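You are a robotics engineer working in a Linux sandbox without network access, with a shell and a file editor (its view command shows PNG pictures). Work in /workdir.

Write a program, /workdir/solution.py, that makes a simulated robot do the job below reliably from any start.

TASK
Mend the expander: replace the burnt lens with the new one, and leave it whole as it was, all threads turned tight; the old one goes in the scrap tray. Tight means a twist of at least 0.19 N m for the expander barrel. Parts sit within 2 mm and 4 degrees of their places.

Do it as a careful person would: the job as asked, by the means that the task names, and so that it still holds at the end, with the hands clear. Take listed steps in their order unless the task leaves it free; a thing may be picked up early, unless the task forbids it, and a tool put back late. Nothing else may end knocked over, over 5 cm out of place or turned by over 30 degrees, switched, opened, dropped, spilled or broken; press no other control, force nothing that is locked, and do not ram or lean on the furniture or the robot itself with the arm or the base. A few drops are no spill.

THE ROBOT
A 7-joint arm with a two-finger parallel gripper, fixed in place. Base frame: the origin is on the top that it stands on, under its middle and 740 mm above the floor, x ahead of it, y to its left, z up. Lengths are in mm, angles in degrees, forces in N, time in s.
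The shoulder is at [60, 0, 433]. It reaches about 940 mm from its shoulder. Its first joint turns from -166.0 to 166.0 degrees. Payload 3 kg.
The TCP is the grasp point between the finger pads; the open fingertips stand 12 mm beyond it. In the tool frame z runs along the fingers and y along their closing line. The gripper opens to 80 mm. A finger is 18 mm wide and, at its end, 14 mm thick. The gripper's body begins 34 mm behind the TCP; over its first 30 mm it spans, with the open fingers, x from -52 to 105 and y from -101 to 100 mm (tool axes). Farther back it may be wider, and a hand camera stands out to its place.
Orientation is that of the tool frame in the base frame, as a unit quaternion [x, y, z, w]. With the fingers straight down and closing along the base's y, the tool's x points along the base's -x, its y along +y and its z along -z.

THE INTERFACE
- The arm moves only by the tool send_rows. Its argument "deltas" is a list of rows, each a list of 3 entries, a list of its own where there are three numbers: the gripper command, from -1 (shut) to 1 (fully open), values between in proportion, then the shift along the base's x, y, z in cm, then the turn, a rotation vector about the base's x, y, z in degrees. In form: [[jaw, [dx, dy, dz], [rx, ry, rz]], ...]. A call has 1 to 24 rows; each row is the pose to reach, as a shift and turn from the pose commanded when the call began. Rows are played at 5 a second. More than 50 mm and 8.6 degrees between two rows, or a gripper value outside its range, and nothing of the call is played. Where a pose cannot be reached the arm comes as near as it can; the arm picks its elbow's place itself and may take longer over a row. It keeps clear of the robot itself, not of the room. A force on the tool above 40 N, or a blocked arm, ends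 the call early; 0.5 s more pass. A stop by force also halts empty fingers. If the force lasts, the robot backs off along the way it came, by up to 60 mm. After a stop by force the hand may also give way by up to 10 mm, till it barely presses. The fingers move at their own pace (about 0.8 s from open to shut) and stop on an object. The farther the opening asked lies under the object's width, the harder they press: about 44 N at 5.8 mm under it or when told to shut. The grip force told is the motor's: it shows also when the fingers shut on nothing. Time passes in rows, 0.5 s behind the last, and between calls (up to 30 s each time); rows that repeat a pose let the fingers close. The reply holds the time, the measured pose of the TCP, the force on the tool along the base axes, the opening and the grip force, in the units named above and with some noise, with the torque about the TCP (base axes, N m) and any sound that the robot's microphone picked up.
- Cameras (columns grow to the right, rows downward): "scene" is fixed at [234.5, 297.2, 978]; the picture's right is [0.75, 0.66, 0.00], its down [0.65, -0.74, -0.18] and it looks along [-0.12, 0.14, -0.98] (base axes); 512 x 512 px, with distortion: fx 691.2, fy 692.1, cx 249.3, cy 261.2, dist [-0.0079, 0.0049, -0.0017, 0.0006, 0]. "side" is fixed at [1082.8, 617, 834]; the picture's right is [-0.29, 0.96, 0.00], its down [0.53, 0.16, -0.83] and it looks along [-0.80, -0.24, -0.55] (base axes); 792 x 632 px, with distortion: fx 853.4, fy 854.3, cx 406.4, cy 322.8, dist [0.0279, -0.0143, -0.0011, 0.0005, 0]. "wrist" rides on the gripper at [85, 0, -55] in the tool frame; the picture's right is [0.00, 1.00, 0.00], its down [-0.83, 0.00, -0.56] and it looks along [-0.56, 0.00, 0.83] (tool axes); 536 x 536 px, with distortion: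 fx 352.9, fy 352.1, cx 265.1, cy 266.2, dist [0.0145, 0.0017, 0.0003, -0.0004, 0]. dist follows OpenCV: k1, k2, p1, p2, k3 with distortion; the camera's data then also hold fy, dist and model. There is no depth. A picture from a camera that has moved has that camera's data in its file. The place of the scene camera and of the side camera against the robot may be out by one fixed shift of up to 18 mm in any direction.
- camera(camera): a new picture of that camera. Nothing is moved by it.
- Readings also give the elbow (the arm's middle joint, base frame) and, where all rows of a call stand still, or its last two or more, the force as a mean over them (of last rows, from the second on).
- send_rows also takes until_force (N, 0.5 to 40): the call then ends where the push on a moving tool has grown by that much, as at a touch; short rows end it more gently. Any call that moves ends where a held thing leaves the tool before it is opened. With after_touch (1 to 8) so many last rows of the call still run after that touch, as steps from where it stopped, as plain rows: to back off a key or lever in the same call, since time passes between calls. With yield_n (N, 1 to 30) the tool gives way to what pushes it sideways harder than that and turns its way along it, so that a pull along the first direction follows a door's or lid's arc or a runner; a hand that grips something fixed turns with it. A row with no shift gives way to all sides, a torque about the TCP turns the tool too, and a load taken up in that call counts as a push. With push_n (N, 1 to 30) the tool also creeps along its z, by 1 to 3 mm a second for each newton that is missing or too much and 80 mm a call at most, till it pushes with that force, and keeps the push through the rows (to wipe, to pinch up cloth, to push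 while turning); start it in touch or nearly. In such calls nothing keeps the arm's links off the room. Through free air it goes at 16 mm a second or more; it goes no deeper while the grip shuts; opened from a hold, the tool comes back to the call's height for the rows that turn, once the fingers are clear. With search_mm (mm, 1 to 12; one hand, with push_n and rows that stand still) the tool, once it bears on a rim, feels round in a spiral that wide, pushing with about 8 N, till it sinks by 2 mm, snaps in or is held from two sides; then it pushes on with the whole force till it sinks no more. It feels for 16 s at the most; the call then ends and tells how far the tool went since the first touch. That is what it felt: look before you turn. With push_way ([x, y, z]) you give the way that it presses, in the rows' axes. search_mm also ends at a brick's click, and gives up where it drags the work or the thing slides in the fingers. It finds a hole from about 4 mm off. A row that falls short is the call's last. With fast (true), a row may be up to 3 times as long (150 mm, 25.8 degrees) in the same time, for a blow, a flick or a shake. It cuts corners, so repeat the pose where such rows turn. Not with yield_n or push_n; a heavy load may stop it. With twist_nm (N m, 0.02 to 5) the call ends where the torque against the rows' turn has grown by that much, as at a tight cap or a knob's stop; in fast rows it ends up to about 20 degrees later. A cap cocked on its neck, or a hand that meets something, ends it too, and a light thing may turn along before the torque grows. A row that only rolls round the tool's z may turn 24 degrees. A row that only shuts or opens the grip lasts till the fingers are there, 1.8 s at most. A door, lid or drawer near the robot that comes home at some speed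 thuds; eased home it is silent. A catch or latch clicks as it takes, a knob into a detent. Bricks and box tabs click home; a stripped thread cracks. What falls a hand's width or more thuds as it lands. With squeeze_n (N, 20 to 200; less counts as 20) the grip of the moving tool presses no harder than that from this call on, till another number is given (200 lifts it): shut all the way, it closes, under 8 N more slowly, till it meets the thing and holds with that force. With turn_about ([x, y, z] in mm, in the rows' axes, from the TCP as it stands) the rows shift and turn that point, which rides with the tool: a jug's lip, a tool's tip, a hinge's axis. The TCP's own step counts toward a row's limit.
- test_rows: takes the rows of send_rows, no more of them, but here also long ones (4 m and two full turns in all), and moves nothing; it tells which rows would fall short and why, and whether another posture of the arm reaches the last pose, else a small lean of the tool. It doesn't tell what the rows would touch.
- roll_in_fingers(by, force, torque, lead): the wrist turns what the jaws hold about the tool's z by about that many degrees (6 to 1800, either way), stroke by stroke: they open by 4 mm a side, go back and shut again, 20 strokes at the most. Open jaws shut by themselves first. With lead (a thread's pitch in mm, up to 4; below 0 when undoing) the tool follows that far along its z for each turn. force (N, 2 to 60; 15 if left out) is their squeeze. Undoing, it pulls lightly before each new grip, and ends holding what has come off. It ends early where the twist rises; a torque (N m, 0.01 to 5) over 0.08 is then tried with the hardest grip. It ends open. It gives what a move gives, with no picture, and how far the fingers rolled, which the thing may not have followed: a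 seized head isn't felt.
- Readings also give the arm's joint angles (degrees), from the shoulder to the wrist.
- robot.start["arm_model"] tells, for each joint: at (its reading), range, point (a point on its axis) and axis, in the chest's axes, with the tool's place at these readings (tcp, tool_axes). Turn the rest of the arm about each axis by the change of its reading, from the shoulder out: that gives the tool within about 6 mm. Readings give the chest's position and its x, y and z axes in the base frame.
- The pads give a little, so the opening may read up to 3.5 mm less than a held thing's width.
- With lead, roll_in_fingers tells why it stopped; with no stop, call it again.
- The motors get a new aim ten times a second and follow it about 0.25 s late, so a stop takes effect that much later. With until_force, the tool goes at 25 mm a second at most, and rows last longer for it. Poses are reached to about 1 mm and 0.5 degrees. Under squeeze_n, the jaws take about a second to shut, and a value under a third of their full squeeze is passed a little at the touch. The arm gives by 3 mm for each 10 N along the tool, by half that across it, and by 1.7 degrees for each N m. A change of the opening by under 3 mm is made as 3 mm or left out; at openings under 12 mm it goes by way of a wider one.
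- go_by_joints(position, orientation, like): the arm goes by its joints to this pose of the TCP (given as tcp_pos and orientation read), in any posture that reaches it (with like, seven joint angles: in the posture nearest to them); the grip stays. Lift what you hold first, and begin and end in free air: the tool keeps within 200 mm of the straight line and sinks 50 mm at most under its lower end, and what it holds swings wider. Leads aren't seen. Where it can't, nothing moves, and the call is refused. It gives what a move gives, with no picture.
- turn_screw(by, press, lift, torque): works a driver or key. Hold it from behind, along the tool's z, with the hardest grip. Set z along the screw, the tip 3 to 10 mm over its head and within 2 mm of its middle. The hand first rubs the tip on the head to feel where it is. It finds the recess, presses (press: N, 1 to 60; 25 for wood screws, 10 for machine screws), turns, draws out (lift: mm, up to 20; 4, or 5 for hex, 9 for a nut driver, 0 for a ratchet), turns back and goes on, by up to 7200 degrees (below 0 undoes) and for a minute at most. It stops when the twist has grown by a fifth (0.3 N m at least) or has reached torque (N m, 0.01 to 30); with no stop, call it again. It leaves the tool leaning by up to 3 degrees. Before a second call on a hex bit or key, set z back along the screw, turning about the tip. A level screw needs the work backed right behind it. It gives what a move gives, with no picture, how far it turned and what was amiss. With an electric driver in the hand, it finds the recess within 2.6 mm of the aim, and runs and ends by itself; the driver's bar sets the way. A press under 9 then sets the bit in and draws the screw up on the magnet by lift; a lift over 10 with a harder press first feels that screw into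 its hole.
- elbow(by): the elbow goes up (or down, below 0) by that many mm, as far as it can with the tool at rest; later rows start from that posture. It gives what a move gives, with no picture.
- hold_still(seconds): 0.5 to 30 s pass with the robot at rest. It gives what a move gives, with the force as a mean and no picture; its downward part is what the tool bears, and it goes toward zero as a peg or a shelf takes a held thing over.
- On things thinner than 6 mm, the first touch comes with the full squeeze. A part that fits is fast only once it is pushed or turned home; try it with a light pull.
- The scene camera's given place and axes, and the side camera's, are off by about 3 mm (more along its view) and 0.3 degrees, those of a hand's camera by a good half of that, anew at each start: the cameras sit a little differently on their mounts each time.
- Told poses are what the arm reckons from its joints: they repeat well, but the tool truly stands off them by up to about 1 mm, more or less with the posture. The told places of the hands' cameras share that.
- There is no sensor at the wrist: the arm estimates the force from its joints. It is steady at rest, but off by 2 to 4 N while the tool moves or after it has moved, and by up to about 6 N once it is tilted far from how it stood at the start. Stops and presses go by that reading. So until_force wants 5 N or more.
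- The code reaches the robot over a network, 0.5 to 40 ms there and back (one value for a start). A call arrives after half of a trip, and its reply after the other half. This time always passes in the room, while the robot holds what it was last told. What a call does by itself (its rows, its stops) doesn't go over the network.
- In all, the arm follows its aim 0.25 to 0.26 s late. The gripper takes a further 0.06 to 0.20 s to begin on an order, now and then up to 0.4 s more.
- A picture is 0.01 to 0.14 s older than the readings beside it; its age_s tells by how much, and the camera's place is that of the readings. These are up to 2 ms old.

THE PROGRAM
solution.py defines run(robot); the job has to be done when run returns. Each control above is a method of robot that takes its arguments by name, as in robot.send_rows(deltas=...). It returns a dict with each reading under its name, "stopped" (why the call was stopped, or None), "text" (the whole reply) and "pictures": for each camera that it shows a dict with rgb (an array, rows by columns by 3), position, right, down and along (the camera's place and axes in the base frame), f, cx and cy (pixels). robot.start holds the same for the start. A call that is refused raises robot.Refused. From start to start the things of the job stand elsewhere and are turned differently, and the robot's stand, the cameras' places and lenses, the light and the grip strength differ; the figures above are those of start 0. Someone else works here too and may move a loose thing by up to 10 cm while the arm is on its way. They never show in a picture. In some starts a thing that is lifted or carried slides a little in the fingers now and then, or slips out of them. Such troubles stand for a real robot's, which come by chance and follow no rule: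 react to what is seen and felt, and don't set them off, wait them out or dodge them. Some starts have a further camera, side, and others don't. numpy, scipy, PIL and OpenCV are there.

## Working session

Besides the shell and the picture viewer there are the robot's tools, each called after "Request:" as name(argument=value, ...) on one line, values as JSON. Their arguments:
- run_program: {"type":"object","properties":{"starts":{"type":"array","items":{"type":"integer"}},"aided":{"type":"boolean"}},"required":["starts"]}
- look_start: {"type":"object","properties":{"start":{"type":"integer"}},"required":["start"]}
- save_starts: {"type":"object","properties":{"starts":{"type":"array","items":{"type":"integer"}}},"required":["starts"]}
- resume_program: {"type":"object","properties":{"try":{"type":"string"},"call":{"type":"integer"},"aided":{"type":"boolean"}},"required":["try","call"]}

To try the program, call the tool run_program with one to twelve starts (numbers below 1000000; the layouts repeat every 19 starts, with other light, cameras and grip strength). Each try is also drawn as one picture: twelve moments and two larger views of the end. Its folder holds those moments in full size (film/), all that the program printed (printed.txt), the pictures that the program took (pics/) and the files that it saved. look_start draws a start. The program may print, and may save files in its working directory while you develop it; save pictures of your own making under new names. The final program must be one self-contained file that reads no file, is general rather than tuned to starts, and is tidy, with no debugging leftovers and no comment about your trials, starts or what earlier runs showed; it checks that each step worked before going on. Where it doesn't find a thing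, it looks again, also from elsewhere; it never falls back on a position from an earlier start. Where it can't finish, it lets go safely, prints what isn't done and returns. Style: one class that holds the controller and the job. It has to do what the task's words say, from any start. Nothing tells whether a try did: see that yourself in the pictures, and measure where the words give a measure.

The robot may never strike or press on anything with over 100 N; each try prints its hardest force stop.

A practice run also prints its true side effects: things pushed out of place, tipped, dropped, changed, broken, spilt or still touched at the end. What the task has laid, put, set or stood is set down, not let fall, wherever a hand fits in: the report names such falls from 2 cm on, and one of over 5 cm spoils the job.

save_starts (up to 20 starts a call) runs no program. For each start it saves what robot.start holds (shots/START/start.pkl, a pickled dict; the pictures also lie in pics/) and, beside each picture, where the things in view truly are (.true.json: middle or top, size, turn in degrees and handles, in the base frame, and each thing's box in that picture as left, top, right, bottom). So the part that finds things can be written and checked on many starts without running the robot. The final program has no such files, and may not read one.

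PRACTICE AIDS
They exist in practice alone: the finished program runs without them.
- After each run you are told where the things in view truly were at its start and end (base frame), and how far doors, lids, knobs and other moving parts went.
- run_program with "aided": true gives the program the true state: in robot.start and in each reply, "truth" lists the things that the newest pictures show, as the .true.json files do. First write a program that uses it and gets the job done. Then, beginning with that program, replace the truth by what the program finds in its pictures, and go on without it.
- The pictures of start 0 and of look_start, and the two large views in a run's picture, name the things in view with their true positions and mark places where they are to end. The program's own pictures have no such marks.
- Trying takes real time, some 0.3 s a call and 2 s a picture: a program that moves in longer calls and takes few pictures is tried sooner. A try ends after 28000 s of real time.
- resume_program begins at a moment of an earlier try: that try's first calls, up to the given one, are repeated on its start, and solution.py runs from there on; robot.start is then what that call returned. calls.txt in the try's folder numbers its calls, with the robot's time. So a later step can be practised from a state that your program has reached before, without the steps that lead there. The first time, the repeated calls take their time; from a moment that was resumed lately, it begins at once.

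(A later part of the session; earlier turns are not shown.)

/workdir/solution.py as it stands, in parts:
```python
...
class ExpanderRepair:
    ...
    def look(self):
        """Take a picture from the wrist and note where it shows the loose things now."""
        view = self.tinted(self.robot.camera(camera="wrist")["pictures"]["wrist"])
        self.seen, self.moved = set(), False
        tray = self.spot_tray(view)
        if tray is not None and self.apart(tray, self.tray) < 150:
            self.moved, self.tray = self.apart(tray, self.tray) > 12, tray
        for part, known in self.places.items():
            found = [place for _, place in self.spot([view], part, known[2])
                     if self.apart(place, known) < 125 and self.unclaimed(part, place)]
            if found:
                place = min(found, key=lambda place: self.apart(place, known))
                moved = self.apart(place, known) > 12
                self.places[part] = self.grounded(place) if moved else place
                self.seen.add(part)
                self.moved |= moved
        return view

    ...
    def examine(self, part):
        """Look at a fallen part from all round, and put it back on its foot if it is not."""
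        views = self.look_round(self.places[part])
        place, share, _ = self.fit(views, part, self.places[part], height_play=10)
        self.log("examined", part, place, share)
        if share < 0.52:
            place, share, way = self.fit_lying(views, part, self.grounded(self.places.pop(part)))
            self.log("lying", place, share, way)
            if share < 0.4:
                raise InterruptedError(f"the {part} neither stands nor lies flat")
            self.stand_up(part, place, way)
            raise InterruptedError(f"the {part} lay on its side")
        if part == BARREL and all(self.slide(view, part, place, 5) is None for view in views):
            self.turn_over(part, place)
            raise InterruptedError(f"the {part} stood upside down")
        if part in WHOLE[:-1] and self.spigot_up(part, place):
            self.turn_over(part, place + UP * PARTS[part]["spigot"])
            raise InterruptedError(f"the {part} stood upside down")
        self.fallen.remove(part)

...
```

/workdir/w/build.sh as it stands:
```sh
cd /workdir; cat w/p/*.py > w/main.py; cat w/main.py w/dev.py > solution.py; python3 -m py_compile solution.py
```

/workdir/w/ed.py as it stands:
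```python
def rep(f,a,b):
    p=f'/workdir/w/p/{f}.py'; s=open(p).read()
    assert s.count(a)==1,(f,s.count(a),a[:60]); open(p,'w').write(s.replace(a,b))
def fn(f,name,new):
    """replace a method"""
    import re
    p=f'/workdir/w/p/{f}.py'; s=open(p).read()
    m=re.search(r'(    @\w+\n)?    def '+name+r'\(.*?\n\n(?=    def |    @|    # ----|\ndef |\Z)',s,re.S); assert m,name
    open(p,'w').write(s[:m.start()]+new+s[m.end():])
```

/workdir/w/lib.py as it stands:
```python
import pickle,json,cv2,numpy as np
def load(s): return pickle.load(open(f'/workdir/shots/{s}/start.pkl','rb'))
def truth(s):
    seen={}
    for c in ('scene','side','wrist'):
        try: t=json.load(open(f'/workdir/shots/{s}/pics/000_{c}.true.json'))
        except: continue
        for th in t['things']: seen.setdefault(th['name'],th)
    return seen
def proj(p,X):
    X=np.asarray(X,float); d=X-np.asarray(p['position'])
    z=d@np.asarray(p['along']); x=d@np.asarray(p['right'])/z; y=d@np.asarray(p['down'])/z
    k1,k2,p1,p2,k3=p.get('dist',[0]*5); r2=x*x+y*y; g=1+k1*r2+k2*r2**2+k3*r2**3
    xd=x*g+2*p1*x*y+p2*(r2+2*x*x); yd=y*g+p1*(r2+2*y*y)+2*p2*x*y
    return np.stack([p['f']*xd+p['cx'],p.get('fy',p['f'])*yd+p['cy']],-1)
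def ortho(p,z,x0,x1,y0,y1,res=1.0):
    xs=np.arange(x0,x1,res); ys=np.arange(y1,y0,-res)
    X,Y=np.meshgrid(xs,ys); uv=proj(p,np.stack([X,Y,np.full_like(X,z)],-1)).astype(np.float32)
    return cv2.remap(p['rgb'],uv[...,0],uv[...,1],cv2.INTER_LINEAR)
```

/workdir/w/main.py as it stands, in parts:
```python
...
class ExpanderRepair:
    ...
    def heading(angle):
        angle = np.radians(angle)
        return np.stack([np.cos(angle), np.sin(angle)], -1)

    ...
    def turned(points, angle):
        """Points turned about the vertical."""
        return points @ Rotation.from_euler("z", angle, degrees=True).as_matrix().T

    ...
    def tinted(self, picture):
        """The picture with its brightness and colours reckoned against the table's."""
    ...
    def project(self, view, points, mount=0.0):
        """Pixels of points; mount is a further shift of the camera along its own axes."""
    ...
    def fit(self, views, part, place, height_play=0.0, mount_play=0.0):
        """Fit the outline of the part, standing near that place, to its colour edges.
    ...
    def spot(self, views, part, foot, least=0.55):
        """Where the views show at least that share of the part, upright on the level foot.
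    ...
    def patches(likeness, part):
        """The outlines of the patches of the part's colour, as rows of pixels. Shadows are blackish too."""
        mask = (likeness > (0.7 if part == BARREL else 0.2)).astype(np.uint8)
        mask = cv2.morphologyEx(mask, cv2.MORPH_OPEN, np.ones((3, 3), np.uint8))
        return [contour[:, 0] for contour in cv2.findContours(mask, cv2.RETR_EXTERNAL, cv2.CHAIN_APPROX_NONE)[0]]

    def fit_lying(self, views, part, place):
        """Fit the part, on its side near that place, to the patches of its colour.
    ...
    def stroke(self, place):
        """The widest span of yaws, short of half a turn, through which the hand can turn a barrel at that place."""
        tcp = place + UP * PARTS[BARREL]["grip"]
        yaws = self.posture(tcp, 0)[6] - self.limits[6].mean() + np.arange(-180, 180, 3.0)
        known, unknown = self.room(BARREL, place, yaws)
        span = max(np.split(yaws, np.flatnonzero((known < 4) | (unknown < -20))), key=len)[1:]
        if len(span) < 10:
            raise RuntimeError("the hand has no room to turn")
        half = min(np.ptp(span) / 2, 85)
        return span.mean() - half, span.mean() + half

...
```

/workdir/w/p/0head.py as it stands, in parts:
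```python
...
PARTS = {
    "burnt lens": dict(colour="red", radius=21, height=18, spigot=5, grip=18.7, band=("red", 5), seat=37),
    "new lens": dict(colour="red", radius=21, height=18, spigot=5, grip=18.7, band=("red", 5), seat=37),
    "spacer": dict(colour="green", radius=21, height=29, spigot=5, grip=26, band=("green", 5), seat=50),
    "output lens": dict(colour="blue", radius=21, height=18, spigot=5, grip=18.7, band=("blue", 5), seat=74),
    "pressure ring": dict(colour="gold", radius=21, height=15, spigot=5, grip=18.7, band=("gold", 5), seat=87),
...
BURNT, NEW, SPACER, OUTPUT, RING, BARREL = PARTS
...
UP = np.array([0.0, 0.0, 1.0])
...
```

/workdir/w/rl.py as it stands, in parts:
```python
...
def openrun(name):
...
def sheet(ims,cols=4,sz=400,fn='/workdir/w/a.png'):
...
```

```bash
cd /workdir && ls runs | tail -15; cat w/lg.sh w/tr.sh; cat w/drop3.py; cat w/rl.py; cat w/dev.py
```

```text
072_start197
072_start198
072_start199
073_start0
073_start1
073_start12
073_start13
073_start14
073_start16
073_start17
073_start2
073_start4
073_start5
073_start7
073_start9
# lg.sh RUN : log lines
awk '/^[0-9]+ /{n=$1} /^  #/ && !/centre|pull|stroke/{print n, $0}' /workdir/runs/$1/trace.txt | sed -E 's/ +/ /g; s/; the commanded.*//' | cut -c1-${2:-130}
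# tr.sh RUN lo hi [width] : compact trace between call numbers
awk -v lo=$2 -v hi=$3 '/^[0-9]+ /{n=$1} n>=lo && n<=hi' /workdir/runs/$1/trace.txt | sed -E "s/send \{/{/; s/'rows': //; s/'until_force'/uf/; s/out of reach, approached as far as the arm can//; s/; the commanded pose.*//; s/the force on the tool changed by as much as was asked/FORCE/; s/ T\[[^]]*\]//; s/, \[-?0\.[0-9], -?0\.[0-9], -?0\.[0-9]\]\)/)/; s/, /,/g" | cut -c1-${4:-170}

import random
NM = {'spacer': 'spacer tube', 'output lens': 'output lens', 'pressure ring': 'pressure ring', 'burnt lens': 'burnt lens', 'barrel': 'expander barrel', 'new lens': 'new lens'}
_carry = ExpanderRepair.carry; COUNT = [0]; AT = random.sample(range(1, 11), 2)
def carry(e, target):
    COUNT[0] += 1
    if COUNT[0] in AT:
        part = e.held; e.rise(CARRY_HEIGHT - e.hang[2])
        spots = e.bare_spots(part); spots = spots[(e.read(e.table_map, spots) > 80) & (abs(e.polar(spots)[0] - 400) < 65) & (e.apart(spots, e.axis) < 250)]
        spot = random.choice(spots); yaw = e.polar(spot)[1] + random.choice([-90, 90])
        e.hover(part, spot, yaw); e.move(e.tcp - UP * random.uniform(0, 40), yaw, lean=random.uniform(40, 54)); e.release(); e.robot.hold_still(seconds=2)
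        e.rise(170); e.move(e.tcp, yaw); e.robot.camera(camera='wrist'); t = e.robot.truth[NM[part]]; e.rise(CLEAR_HEIGHT)
        raise InterruptedError(f'HARNESS {part} {t["centre"]} {t["tilt"]}')
    return _carry(e, target)
ExpanderRepair.carry = carry
"""replay helpers: pictures of a run with their camera data"""
import pickle,glob,cv2,numpy as np,sys,os
sys.path.insert(0,'/workdir/w')
from lib import load
exec(open('/workdir/w/main.py').read())
np.set_printoptions(precision=2,suppress=True,linewidth=200)
class R: pass
def openrun(name):
    L=pickle.load(open(f'/workdir/runs/{name}/log.pkl','rb')); fs=sorted(glob.glob(f'/workdir/runs/{name}/pics/*_wrist.png'),key=lambda f:int(os.path.basename(f).split('_')[0]))
    fs=[f for f in fs if not os.path.basename(f).startswith('000')]
    assert len(fs)==len(L['pics']),(len(fs),len(L['pics']))
    P={}; T={}
    for f,(n,rep,pics,last) in zip(fs,L['pics']):
        for t in rep.get('truth',[]) or []: T[t['name']]=t
        P[n]=dict(pics['wrist'],rgb=cv2.imread(f)[...,::-1].copy(),last=last,truth=dict(T),shown={t['name'] for t in rep.get('truth',[]) or []})
    r=R(); r.start=load(int(name.split('start')[1])%19); e=ExpanderRepair(r); e.log=lambda *a:None
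    ks=sorted(P)[:3]; e.table_colour=np.median([P[k]['rgb'][40:330,140:400] for k in ks],(0,1,2)).astype(np.float32)
    for l in open(f'/workdir/runs/{name}/trace.txt'):
        if 'calibrated' in l: e.mount=np.array(l.split('[')[-1].split(']')[0].split(),float)[-3:]
    return e,P
def sheet(ims,cols=4,sz=400,fn='/workdir/w/a.png'):
    out=[]
    for lab,im in ims:
        if im.dtype!=np.uint8: im=(np.clip(im,0,1)*255).astype(np.uint8)
        if im.ndim==2: im=np.dstack([im]*3)
        im=cv2.resize(np.ascontiguousarray(im[...,::-1]),(sz,sz),interpolation=cv2.INTER_AREA); cv2.putText(im,str(lab),(5,18),0,0.55,(0,255,0),2); out.append(im)
    while len(out)%cols: out.append(np.zeros_like(out[0]))
    cv2.imwrite(fn,np.vstack([np.hstack(out[i:i+cols]) for i in range(0,len(out),cols)]))


# ---- dev ----
import pickle, time, traceback
np.set_printoptions(precision=2, suppress=True, linewidth=220)
class Proxy:
    def __init__(s, robot):
        s.r = robot; s.start = robot.start; s.Refused = robot.Refused; s.n = 0; s.t0 = time.time(); s.pics = []; s.f = open('trace.txt', 'w'); s.truth = {}; s.path = []; s.last = robot.start
        for t in robot.start.get('truth', []) or []: s.truth[t['name']] = t
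    def __getattr__(s, name):
        def call(**kw):
            s.n += 1
            try: rep = getattr(s.r, name)(**kw)
            except s.Refused as e:
                print(s.n, name, 'REFUSED', e, file=s.f); raise
            opt = {k: v for k, v in kw.items() if k not in ('deltas', 'position', 'orientation', 'like')}
            if 'deltas' in kw: opt['rows'] = (len(kw['deltas']), round(kw['deltas'][-1][0], 2), np.round(np.array(kw['deltas'][-1][1]) * 10, 1).tolist(), np.round(kw['deltas'][-1][2], 1).tolist())
            if name == 'camera':
                s.pics.append((s.n, rep, s.last))
                ch = []
                for t in rep.get('truth', []) or []:
                    o = s.truth.get(t['name']); s.truth[t['name']] = t
                    if 'centre' in t and (o is None or o['centre'] != t['centre'] or o['tilt'] != t['tilt']): ch.append((t['name'], t['centre'], t['tilt']))
                print(s.n, 'camera', ch, file=s.f)
            elif 'tcp_pos' in rep:
                m = Rotation.from_quat(rep['orientation']).as_matrix()
                extra = [l for l in rep['text'].split('\n') if not l.startswith(('stop', 'hardest')) and l.split(':')[0] not in ('mean force', 'time_s', 'tcp_pos', 'orientation', 'contact_force', 'wrist_torque', 'width', 'finger_force', 'joint angles', 'elbow', "joints allow a turn about the tool's z of", 'taken', 'chest position', 'chest axes')]
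                line = f"{s.n} {name[:4]} {opt} R{time.time()-s.t0:.0f} t{rep['time_s']} p{rep['tcp_pos']} yaw {np.degrees(np.arctan2(m[0,1],-m[1,1])):.1f} tilt {np.degrees(np.arccos(min(1,-m[2,2]))):.1f} F{rep['contact_force']} T{rep['wrist_torque']} w{rep['width']} {rep['finger_force']} q{[int(v) for v in rep['joint angles']]} {rep['stopped'] or ''} {extra or ''}"
                print(line, file=s.f)
                if any('first touch' not in l for l in extra) or (rep['stopped'] and 'asked' not in rep['stopped']): print('  !', s.n, name[:4], round(rep['tcp_pos'][2]), (rep['stopped'] or '').replace('stopped in ', '')[:45], str(extra)[-70:])
                s.path.append((s.n, name, s.last['joint angles'], rep['joint angles'], rep['width'])); s.last = rep
            else: print(s.n, name, opt, rep['text'], file=s.f)
            s.f.flush()
            return rep
        return call
_run = run
def _log(self, *a):
    a = [round(float(v), 2) if isinstance(v, (float, np.floating)) else v for v in a]
    print('  #', *a, file=self.robot.f)
    if a[0] == 'MISHAP': pickle.dump({k: v for k, v in self.__dict__.items() if k not in ('robot', 'now', 'cells')}, open('state%d.pkl' % self.robot.n, 'wb'))
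ExpanderRepair.log = _log
def run(robot):
    p = Proxy(robot)
    try: _run(p)
    except Exception: print(traceback.format_exc()[-300:]); print(traceback.format_exc(), file=p.f); p.camera(camera='wrist'); p.hold_still(seconds=2); p.camera(camera='wrist')
    finally:
        p.f.close(); pickle.dump(dict(pics=[(n, {k: v for k, v in r.items() if k != 'pictures'}, {c: {k: v for k, v in q.items() if k != 'rgb'} for c, q in r['pictures'].items()}, l) for n, r, l in p.pics], path=p.path, truth=p.truth), open('log.pkl', 'wb'))
```

```bash
cd /workdir && sh w/lg.sh 073_start0 | head -70; sh w/tr.sh 073_start0 54 66
```

```text
19 # calibrated [ 93.93 302.73] 0.92 [ 1.35 -0.09 -0.36]
86 # hold barrel 1.75 [ -0. -0. -58.1]
88 # lowered barrel [220.1 190.01 0. ] -1.65
97 # inspect pressure ring [ 93.95 301.98 87. ] [-0.56 -0.13 0. ] 1.0
108 # hold pressure ring 0.0 [ -0.34 0. -18.9 ]
110 # lowered pressure ring [-19.9 360.01 0. ] -0.0
121 # inspect output lens [ 93.95 301.98 74. ] [0.3 0.24 0. ] 0.96
132 # hold output lens 1.5 [ 0.01 -0. -18.3 ]
134 # lowered output lens [200.1 400.01 0. ] 0.5
137 # MISHAP the output lens does not stand where it was put
138 # identified output lens [199.8 399.52 0. ] spot
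149 # seated spacer [-0.38 0.77] 0.86
149 # stock ['burnt lens', 'spacer'] {'new lens': array([233.19, 335.96, 0. ]), 'barrel': array([220.67, 191.62, 0. ]), 'pressure 
155 # inspect spacer [ 93.95 301.98 50. ] [-0.56 0.23 0. ] 0.99
159 # MISHAP the spacer has slipped out of the fingers
170 # seated burnt lens [-0.51 1.34] 0.9
179 # identified spacer [222.42 291.64 0. ] spot
179 # stock ['burnt lens'] {'new lens': array([233.57, 337.03, 0. ]), 'barrel': array([220.67, 191.62, 0. ]), 'pressure ring': arr
188 # inspect burnt lens [ 93.95 301.98 37. ] [-0.35 0.39 0. ] 1.0
204 # MISHAP HARNESS burnt lens [232.0, 442.0, 9.0] 180
217 # identified burnt lens [228.64 441.01 0. ] spot
217 # stock [] {'new lens': array([234.04, 336.81, 0. ]), 'barrel': array([217.01, 191.39, 0. ]), 'pressure ring': array([-20.91, 
228 # examined burnt lens [231.56 442.97 -4.6 ] 0.93
235 # inspect burnt lens [228.64 441.01 0. ] [5.6 2.52 0. ] 0.72
242 # hold burnt lens 1.25 [ 0.57 -0. -19.4 ]
244 # lowered burnt lens [122.61 473.78 4. ] 0.4
247 # MISHAP the burnt lens does not stand where it was put
268 # identified burnt lens [119.2 473.12 0. ] spot_lying
268 # stock [] {'new lens': array([233.72, 336.98, 0. ]), 'barrel': array([217.01, 191.39, 0. ]), 'pressure ring': array([-20.66, 
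275 # inspect new lens [233.97 337.16 0. ] [-0.44 -0.5 0. ] 1.0
286 # hold new lens -0.75 [ -0.02 0. -19.1 ]
288 # lowered new lens [ 93.95 301.98 37. ] -0.3
291 # seated new lens [-0.43 0.44] 1.0
303 # examined spacer [223.87 292.88 -5.02] 0.66
310 # felt 31.7
313 # rocking place (array([340.1 , 300.01, 0. ]), np.float64(121.97493401088198)) 27.37
323 # rested [ 0.68 -0.09 0.3 ]
329 # rested [0.18 0.21 1.1 ]
336 # rested [-0.28 -0.33 3. ]
340 # identified spacer [336.18 299.61 0. ] spot
341 # MISHAP the spacer stood upside down
354 # seated new lens [-0.3 0.95] 0.9
354 # stock ['new lens'] {'barrel': array([218.71, 192.55, 0. ]), 'pressure ring': array([-20.64, 362.78, 0. ]), 'output lens': ar
365 # examined spacer [336.17 299.5 -0.52] 0.76
372 # felt 0.0
381 # inspect spacer [336.19 299.31 -0.52] [-0.41 -0.74 0. ] 0.92
393 # MISHAP HARNESS spacer [305.0, 250.0, 15.0] 0
394 # identified spacer [304.49 250.46 0. ] spot
406 # seated new lens [-0.27 1.01] 0.92
406 # stock ['new lens'] {'barrel': array([220.5 , 190.08, 0. ]), 'pressure ring': array([-20.74, 363.09, 0. ]), 'output lens': ar
417 # examined spacer [304.35 251.24 -0.5 ] 0.76
424 # felt 0.0
433 # inspect spacer [304.51 251.13 -0.5 ] [-0.71 -0.86 0. ] 0.89
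444 # hold spacer 0.0 [ -0.28 0. -26. ]
446 # lowered spacer [ 93.95 301.98 50. ] -0.4
449 # seated spacer [-0.33 0.79] 0.99
461 # examined output lens [197.76 400.65 -0.93] 0.74
468 # felt 0.0
477 # inspect output lens [196.75 401.91 -0.93] [ 0.54 -0.28 0. ] 0.85
488 # hold output lens 0.5 [ -0.33 0. -19.03]
491 # hold output lens 1.25 [ -0.33 0. -19.03]
491 # lowered output lens [ 93.95 301.98 74. ] 4.67
492 # pressed 4.57
493 # searched -0.23
496 # seated output lens [0.48 1.4 ] 0.9
505 # inspect pressure ring [-20.24 362.03 0. ] [ 0.36 -0.71 0. ] 1.0
516 # hold pressure ring -1.0 [ -0.27 0. -19.2 ]
518 # lowered pressure ring [ 93.95 301.98 87. ] 0.0
521 # seated pressure ring [-0.12 0.31] 1.0
528 # inspect barrel [220.65 191.6 0. ] [-0.36 -0.37 0. ] 0.81
54 {(9,np.float64(0.62),[0.0,0.0,0.0],[0.7,1.0,-169.7])} R124 t90.0 p[94.6,302.7,90.7] yaw 5.6 tilt 0.7 F[0.9,2.1,0.2] w64.9 0.0 q[67,26,0,153,-96,0,-21]  
55 {(1,np.float64(0.62),[-0.7,-0.8,-0.4])} R125 t90.8 p[93.4,301.2,89.8] yaw 6.7 tilt 0.2 F[0.1,1.5,-0.6] w64.9 0.2 q[68,26,-1,154,-92,0,-27]  
56 {'squeeze_n': 40,(2,-1.0,[0.0,0.0,0.0])} R127 t92.6 p[93.6,302.1,90.1] yaw 6.8 tilt 0.3 F[-0.4,-3.1,25.1] w53.8 43.5 q[68,26,-1,153,-92,0,-27]  
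57 {(9,-1.0,[0.0,0.0,0.0],[0.7,-0.3,169.3])} R132 t95.0 p[94.5,301.9,90.4] yaw 175.6 tilt 0.3 F[3.0,6.7,-0.1] w53.8 43.8 q[89,30,-18,145,-119,-10,-162]  
58 {(2,np.float64(0.64),[0.0,0.0,0.0])} R134 t96.5 p[94.4,302.0,90.3] yaw 175.6 tilt 0.3 F[1.4,0.6,-1.4] w65.7 0.0 q[89,30,-18,145,-119,-11,-162]  
59 {(9,np.float64(0.64),[0.0,0.0,0.0],[-1.0,0.0,-169.6])} R136 t98.9 p[93.9,301.0,89.3] yaw 5.8 tilt 0.7 F[0.2,0.1,1.3] w65.7 0.1 q[89,26,-19,159,-64,-10,-49]  
60 {(1,np.float64(0.64),[0.1,1.0,1.5])} R137 t99.6 p[92.9,302.1,91.2] yaw 6.2 tilt 0.2 F[-0.2,1.8,1.6] w65.7 0.1 q[90,25,-19,159,-64,-9,-49]  
61 {'squeeze_n': 40,(2,-1.0,[0.0,0.0,0.0])} R139 t101.2 p[93.9,302.1,91.3] yaw 6.1 tilt 0.4 F[6.8,-4.7,24.8] w52.9 43.5 q[92,26,-21,159,-64,-10,-49] stopped in row 2: the
62 {(9,-1.0,[0.0,0.0,0.0],[-1.0,0.3,169.9])} R141 t102.2 p[94.0,302.0,91.8] yaw 19.7 tilt 0.3 F[-5.7,-0.7,-0.3] w52.9 44.1 q[93,26,-23,158,-70,-10,-56] stopped in row 3: 
63 {(2,np.float64(0.62),[0.0,0.0,0.0])} R144 t103.9 p[94.1,302.4,92.2] yaw 19.7 tilt 0.4 F[2.4,1.3,-0.3] w64.5 0.0 q[93,26,-23,158,-70,-10,-56] stopped in row 1: the forc
64 {(1,np.float64(0.62),[0.0,0.0,0.0],[0.1,0.0,-13.7])} R145 t105.1 p[94.1,302.2,92.3] yaw 6.0 tilt 0.5 F[1.1,1.1,0.2] w64.5 0.1 q[92,26,-21,159,-64,-10,-49]  
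65 {(1,np.float64(0.62),[-0.1,-0.2,-1.5])} R146 t106.0 p[93.4,301.9,90.6] yaw 6.1 tilt 0.2 F[1.2,2.2,1.5] w64.5 0.0 q[92,26,-21,159,-64,-10,-49]  
66 {'squeeze_n': 40,(2,-1.0,[0.0,0.0,0.0])} R148 t107.3 p[93.6,302.0,90.6] yaw 6.1 tilt 0.1 F[-2.1,12.0,-23.4] w53.8 44.3 q[91,26,-21,159,-64,-10,-49]  
```

```bash
cd /workdir && sh w/build.sh && cd w && cat > t1.py <<'E'
from rl import *
e,P=openrun('073_start0')
ims=[]
for n,part,pl in ((137,OUTPUT,[200.1,400,0]),(138,OUTPUT,[200.1,400,0]),(247,BURNT,[122.6,473.8,4])):
    v=e.tinted(P[n]); ims+= [(n,v['rgb']),(n,v[PARTS[part]['colour']])]
    print(n,e.fit([v],part,np.array(pl,float)), e.spot([v],part,pl[2],0.3), {k:(t['centre'],t['tilt']) for k,t in P[n]['truth'].items() if 'lens' in k})
sheet(ims,cols=2,sz=450)
E
python3 t1.py
```

```text
137 (array([199.82, 399.32,   0.  ]), np.float32(0.5416667), array([0., 0., 0.])) [(np.float64(0.5416666865348816), array([199.82, 399.33,   0.  ]))] {'new lens': ([234.0, 335.0, 9.0], 0), 'output lens': ([198.0, 400.0, 9.0], 0), 'burnt lens': ([94.0, 302.0, 46.0], 0)}
138 (array([199.81, 399.52,   0.  ]), np.float32(0.6111111), array([0., 0., 0.])) [(np.float64(0.6111111044883728), array([199.8 , 399.52,   0.  ]))] {'new lens': ([234.0, 335.0, 9.0], 0), 'output lens': ([198.0, 400.0, 9.0], 0), 'burnt lens': ([94.0, 302.0, 46.0], 0)}
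247 (array([118.5 , 473.99,   4.  ]), np.float32(0.5277778), array([0., 0., 0.])) [] {'new lens': ([234.0, 336.0, 9.0], 0), 'output lens': ([198.0, 400.0, 9.0], 0), 'burnt lens': ([120.0, 474.0, 13.0], 180)}
```

View /workdir/w/a.png

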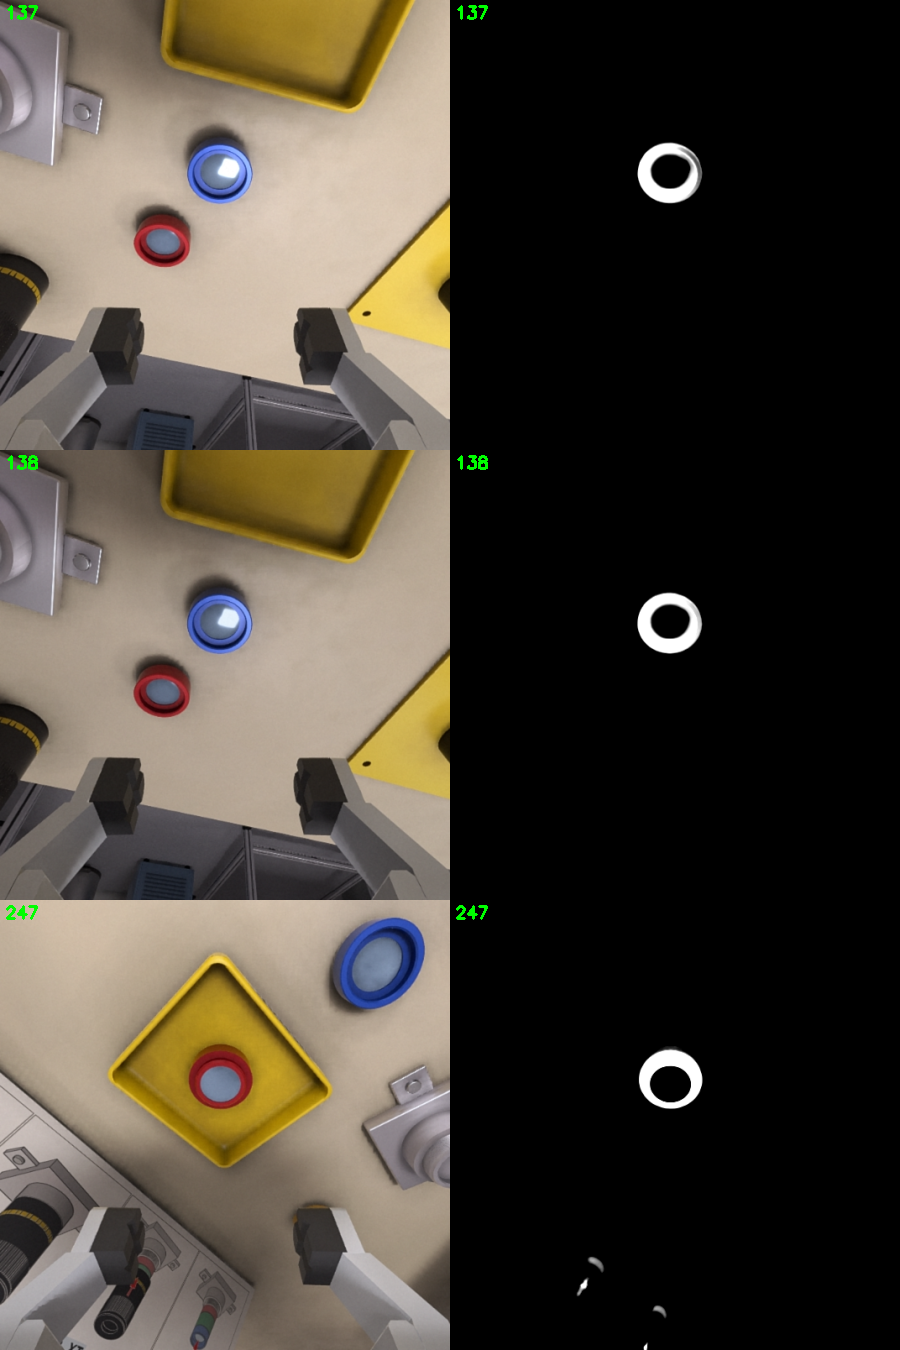

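```bash
cd /workdir/w && cat > t1.py <<'E'
from rl import *
e,P=openrun('073_start0')
ims=[]
for n,part,pl in ((137,OUTPUT,[200.1,400,0]),(138,OUTPUT,[200.1,400,0])):
    v=e.tinted(P[n]); p,s,_=e.fit([v],part,np.array(pl,float))
    c=e.project(v,p+UP*10).astype(int); K=5
    rim=21*np.c_[e.heading(np.arange(0,360,10)),np.zeros(36)]
    for im in (v['rgb'],(np.dstack([v['blue']]*3)*255).astype(np.uint8)):
        crop=cv2.resize(np.ascontiguousarray(im[c[1]-55:c[1]+55,c[0]-55:c[0]+55]),None,fx=K,fy=K,interpolation=cv2.INTER_CUBIC)
        for z in (5,18):
            for q in e.project(v,p+rim+UP*z): cv2.circle(crop,tuple(((q-c+55.5)*K).astype(int)),2,(255,0,0),-1)
        ims.append((n,crop))
    print(v['rgb'][c[1]-45:c[1]-25,c[0]].tolist(), e.table_colour)
sheet(ims,cols=2,sz=450)
E
python3 t1.py
```

```text
[[45, 42, 42], [44, 41, 47], [46, 44, 54], [47, 46, 58], [45, 44, 57], [49, 47, 61], [49, 49, 63], [50, 50, 68], [48, 51, 82], [43, 55, 108], [50, 73, 152], [108, 138, 241], [109, 143, 255], [107, 142, 255], [107, 142, 255], [96, 130, 239], [68, 98, 204], [98, 123, 227], [109, 132, 236], [110, 134, 231]] [190. 173. 153.]
[[38, 33, 34], [36, 33, 36], [39, 38, 45], [37, 36, 47], [38, 37, 49], [39, 40, 52], [40, 41, 53], [41, 42, 56], [37, 40, 64], [34, 43, 87], [43, 61, 131], [91, 118, 209], [93, 123, 227], [91, 122, 230], [94, 124, 230], [90, 119, 221], [61, 88, 183], [77, 102, 192], [91, 114, 204], [91, 112, 199]] [190. 173. 153.]
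```

View /workdir/w/a.png

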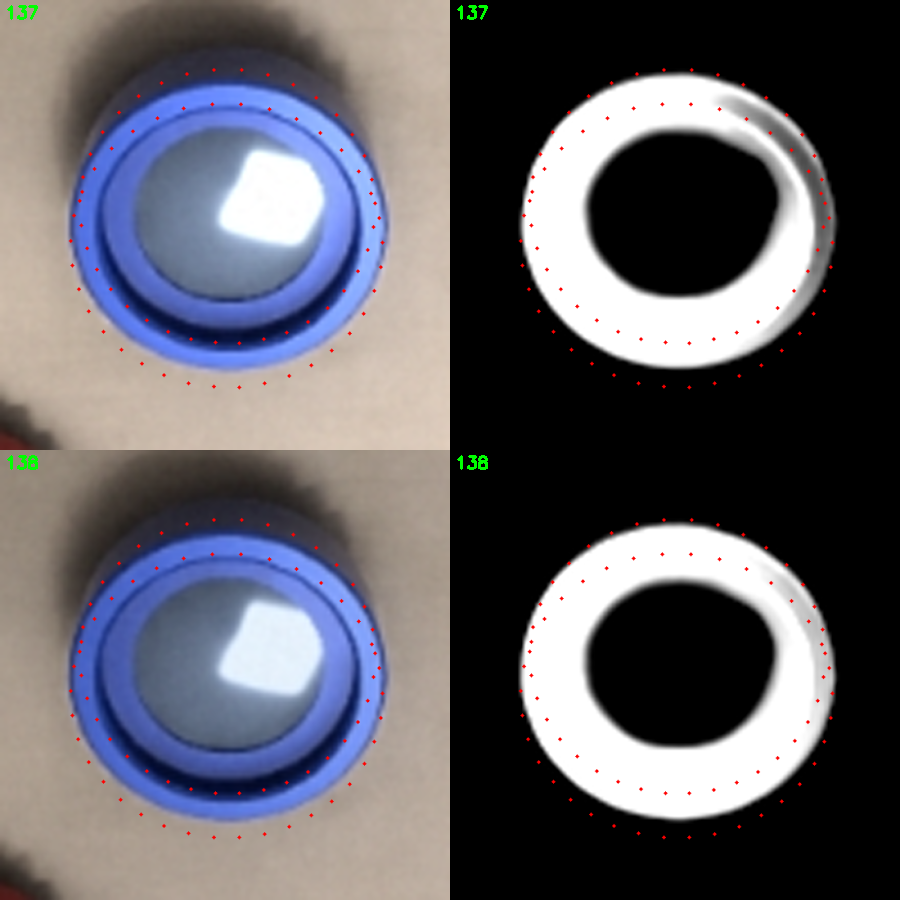

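```bash
cd /workdir && python3 - <<'E'
import json,glob,collections
D=collections.defaultdict(list)
for f in glob.glob('shots/*/pics/*scene*.true.json')+glob.glob('shots/*/pics/*side*.true.json'):
    j=json.load(open(f))
    L=j if isinstance(j,list) else j.get('things',j)
    for t in L:
        D[t['name']].append(t.get('size'))
for k,v in D.items(): print(k,len(v),v[0],v[-1])
E
for r in 5 12; do sh w/lg.sh 073_start$r | tail -6; done
```

```text
new lens 40 [42.0, 42.0, 18.0] [42.0, 42.0, 18.0]
output lens 40 [42.0, 42.0, 18.0] [42.0, 42.0, 18.0]
pressure ring 40 [42.0, 42.0, 15.0] [42.0, 42.0, 15.0]
expander barrel 40 [54.0, 54.0, 77.0] [54.0, 54.0, 77.0]
exp scrap 40 [104.0, 94.0] [104.0, 94.0]
expander leaflet 26 [420.0, 193.0, 265.0] [420.0, 193.0, 265.0]
scrap tray 34 [110.0, 100.0, 25.0] [110.0, 100.0, 25.0]
slotted post 28 [30.0, 30.0, 110.0] [30.0, 30.0, 110.0]
guard roof 22 [158.0, 158.0, 31.0] [158.0, 158.0, 31.0]
beam dump 14 [40.0, 40.0, 36.0] [40.0, 40.0, 36.0]
knurled nut 2 [25.0, 25.0, 14.0] [25.0, 25.0, 14.0]
287 # inspect spacer [167.47 414.27 -0.53] [-0.66 -0.69 0. ] 0.92
299 # MISHAP HARNESS spacer [52.0, 423.0, 15.0] 180
312 # seated new lens [-0.11 0.56] 0.9
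321 # identified spacer [ 53.59 419.58 0. ] spot_lying
321 # stock ['new lens'] {'pressure ring': array([318.98, 328.76, 0. ]), 'output lens': array([390.12, 300.64, 0. ]), 'burnt lens'
321 # Traceback (most recent call last):
215 # felt 0.0
224 # inspect spacer [ 79.89 432.31 -1.04] [-0.34 -1.44 0. ] 0.83
231 # hold spacer 0.75 [ -0.2 -0. -25.24]
233 # lowered spacer [152.81 329.85 50. ] -0.74
236 # seated spacer [0.52 0.98] 0.96
236 # Traceback (most recent call last):
```

```bash
cd /workdir && ls runs/073_start5 runs/073_start12; python3 - <<'E'
import cv2,glob,numpy as np
ims=[]
for r in ('073_start5','073_start12','073_start9','073_start1','073_start2','073_start4'):
    fs=sorted(glob.glob(f'runs/{r}/pics/*_wrist.png'))
    im=cv2.resize(cv2.imread(fs[-1]),(400,400)); cv2.putText(im,r,(5,18),0,0.6,(0,255,0),2); ims.append(im)
cv2.imwrite('w/a.png',np.vstack([np.hstack(ims[:3]),np.hstack(ims[3:])]))
E
```

```text
runs/073_start12:
calls.txt
film
film.png
log.pkl
pics
printed.txt
solution.py
state120.pkl
state149.pkl
trace.txt

runs/073_start5:
calls.txt
film
film.png
log.pkl
pics
printed.txt
solution.py
state186.pkl
state299.pkl
trace.txt
```

View /workdir/w/a.png

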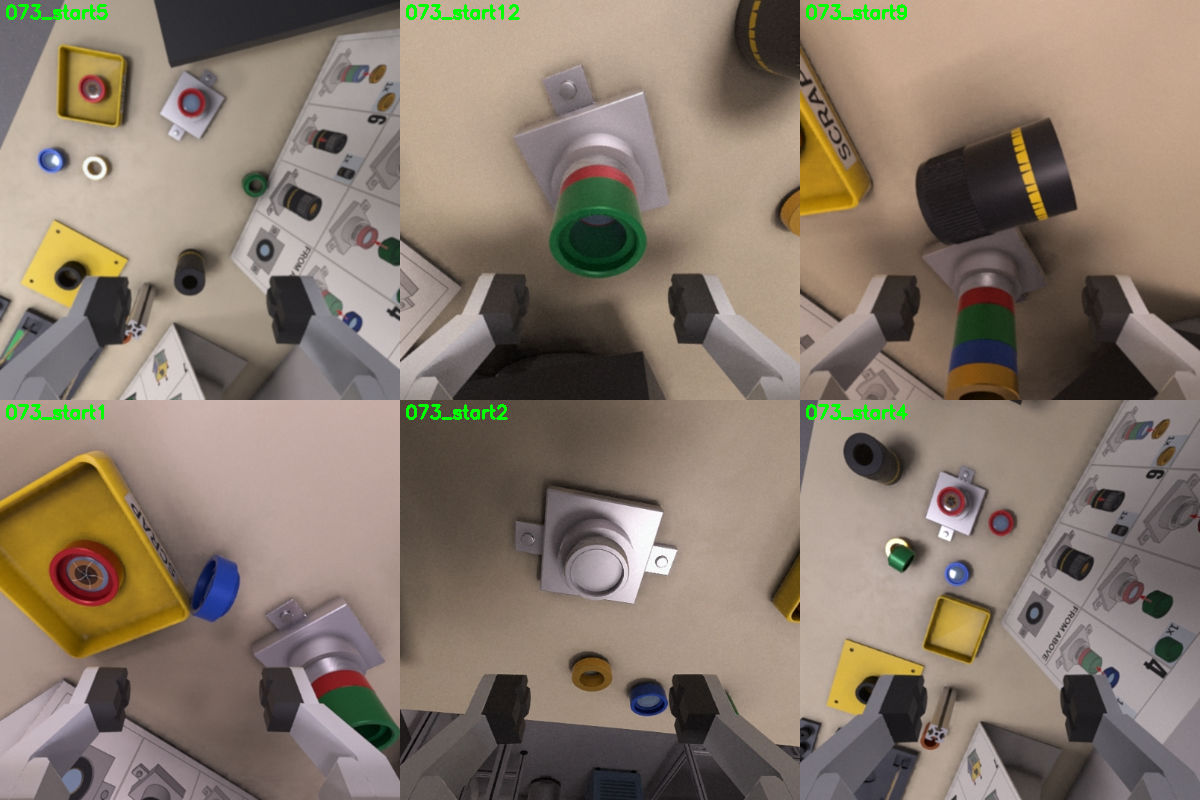

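```bash
cd /workdir/w && python3 - <<'E'
from ed import *
rep('4room','''        span = max(np.split(yaws, np.flatnonzero((known < 4) | (unknown < -20))), key=len)[1:]
        if len(span) < 10:
            raise RuntimeError("the hand has no room to turn")
''','''        spare = np.minimum(known - 4, unknown + 20)
        span = max(np.split(yaws, np.flatnonzero(spare < min(0, np.percentile(spare, 80)))), key=len)[1:]
''')
E
cd .. && sh w/build.sh && sh w/lg.sh 073_start9 | tail -22; sh w/lg.sh 073_start1 | tail -22
```

```text
413 # stock ['new lens', 'spacer', 'output lens', 'pressure ring'] {'burnt lens': array([168.69, 466.81, 4. ]), 'barrel': array([1
423 # examined barrel [178.83 322.13 -4.18] 0.14
423 # lying [185.69 324.17 0. ] 0.37 125.93
423 # MISHAP the barrel neither stands nor lies flat
436 # seated pressure ring [-0.18 1.42] 1.0
445 # identified barrel [183.04 322.59 0. ] spot_lying
445 # stock ['new lens', 'spacer', 'output lens', 'pressure ring'] {'burnt lens': array([169.68, 467.78, 4. ]), 'barrel': array([1
455 # examined barrel [178.89 322.02 -4.98] 0.16
455 # lying [185.84 324.62 0. ] 0.39 125.39
455 # MISHAP the barrel neither stands nor lies flat
468 # seated pressure ring [-0.39 1.71] 1.0
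477 # identified barrel [183.15 323.93 0. ] spot_lying
477 # stock ['new lens', 'spacer', 'output lens', 'pressure ring'] {'burnt lens': array([169.88, 467.31, 4. ]), 'barrel': array([1
487 # examined barrel [178.77 322.56 -4.17] 0.15
487 # lying [185.89 324.05 0. ] 0.35 126.46
487 # MISHAP the barrel neither stands nor lies flat
500 # seated pressure ring [-0.25 1.17] 1.0
509 # identified barrel [183. 323.63 0. ] spot_lying
509 # stock ['new lens', 'spacer', 'output lens', 'pressure ring'] {'burnt lens': array([170.16, 467.16, 4. ]), 'barrel': array([1
519 # examined barrel [ 37.91 287.9 3.78] 0.14
519 # lying [ 59.5 326.89 0. ] 0.15 326.21
519 # Traceback (most recent call last):
305 # stock ['new lens', 'spacer'] {'barrel': array([ -29.98, -290.82, 0. ]), 'pressure ring': array([-138.69, -353.76, 0. ]), 'bu
316 # examined output lens [ 121.92 -404.55 9.54] 0.19
316 # lying [ 117.95 -394.88 0. ] 0.61 -63.82
316 # rocking place (array([ -0.1, -440. , 0. ]), np.float64(-187.76516601842533)) 8.78
316 # rooms [-100. -13.44]
316 # MISHAP the hand has no room for the output lens
329 # seated spacer [-0.25 -0.29] 0.85
329 # identified output lens [ 125.1 -407.27 0. ] spot
329 # stock ['new lens', 'spacer'] {'barrel': array([ -31.22, -290.72, 0. ]), 'pressure ring': array([-138.82, -353.63, 0. ]), 'bu
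340 # examined output lens [ 121.72 -403.82 9.5 ] 0.23
340 # lying [ 118.58 -397.57 0. ] 0.62 117.55
340 # rocking place (array([ -0.1, -440. , 0. ]), np.float64(-187.76516601842533)) 9.05
340 # rooms [ -9.59 -100. ]
340 # MISHAP the hand has no room for the output lens
353 # seated spacer [-0.19 -0.69] 0.86
353 # identified output lens [ 125.2 -407.31 0. ] spot
353 # stock ['new lens', 'spacer'] {'barrel': array([ -30.93, -290.67, 0. ]), 'pressure ring': array([-138.63, -354.06, 0. ]), 'bu
364 # examined output lens [ 122.25 -405.22 8.21] 0.12
364 # lying [ 117.96 -394.92 0. ] 0.61 296.07
364 # rocking place (array([ -0.1, -440. , 0. ]), np.float64(-187.76516601842533)) 9.05
364 # rooms [-100. -13.55]
364 # Traceback (most recent call last):
```

```bash
cd /workdir/w && cat > t1.py <<'E'
from rl import *
e,P=openrun('073_start9')
ns=[n for n in sorted(P) if 414<n<=423]; print(ns, P[ns[-1]]['truth']['expander barrel'])
ims=[]; V=[e.tinted(P[n]) for n in ns]
p,s,way=e.fit_lying(V,BARREL,np.array([183,322.,0])); print(p,s,way)
for n,v in zip(ns,V):
    im=v['rgb'].copy()
    for pa in e.patches(v['black'],BARREL): cv2.polylines(im,[pa],True,(0,255,0),1)
    ways=e.heading(np.arange(0,360,10))
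    body=np.vstack([np.c_[np.full(36,a),27.5*ways] for a in (-38.5,38.5)])+UP*27.5
    for q in e.project(v,p+e.turned(body,way)): cv2.circle(im,tuple(q.astype(int)),2,(255,0,0),-1)
    ims.append((n,im))
sheet(ims,cols=2,sz=500)
E
python3 t1.py
```

```text
[417, 419, 421, 423] {'name': 'expander barrel', 'centre': [188.0, 326.0, 27.0], 'size': [54.0, 54.0, 77.0], 'yaw': -140.0, 'tilt': 90, 'foot_top_z': [-2.0, 56.0]}
[185.67 324.17   0.  ] 0.3680555555555556 485.90346401908005
```

View /workdir/w/a.png

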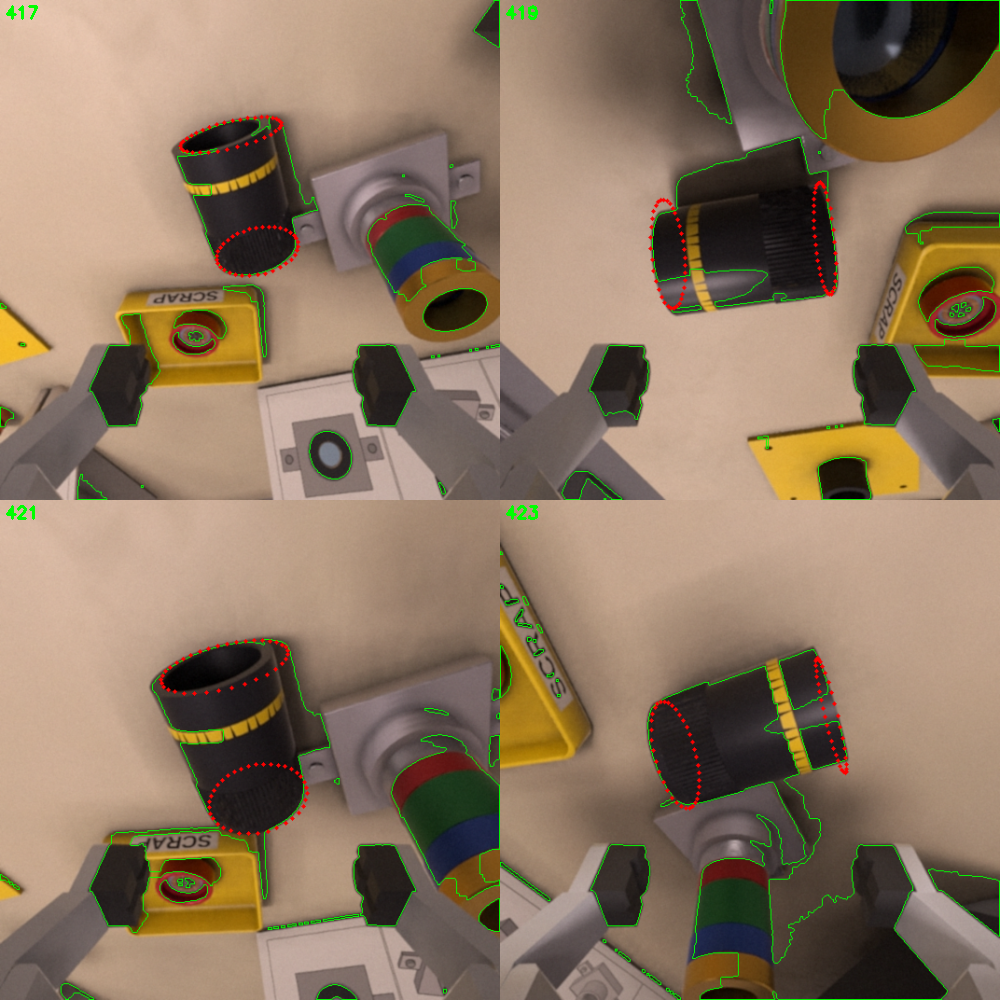

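```bash
cd /workdir/w && python3 - <<'E'
from ed import *
rep('7job','if share < 0.4:\n                raise InterruptedError(f"the {part} neither','if share < 0.3:\n                raise InterruptedError(f"the {part} neither')
rep('6find','self.spot([view], part, known[2])\n','self.spot([view], part, known[2], 0.5)\n')
E
cd .. && sh w/build.sh && tail -3 solution.py | cut -c1-80
```

```text
    except Exception: print(traceback.format_exc()[-300:]); print(traceback.form
    finally:
        p.f.close(); pickle.dump(dict(pics=[(n, {k: v for k, v in r.items() if k
```

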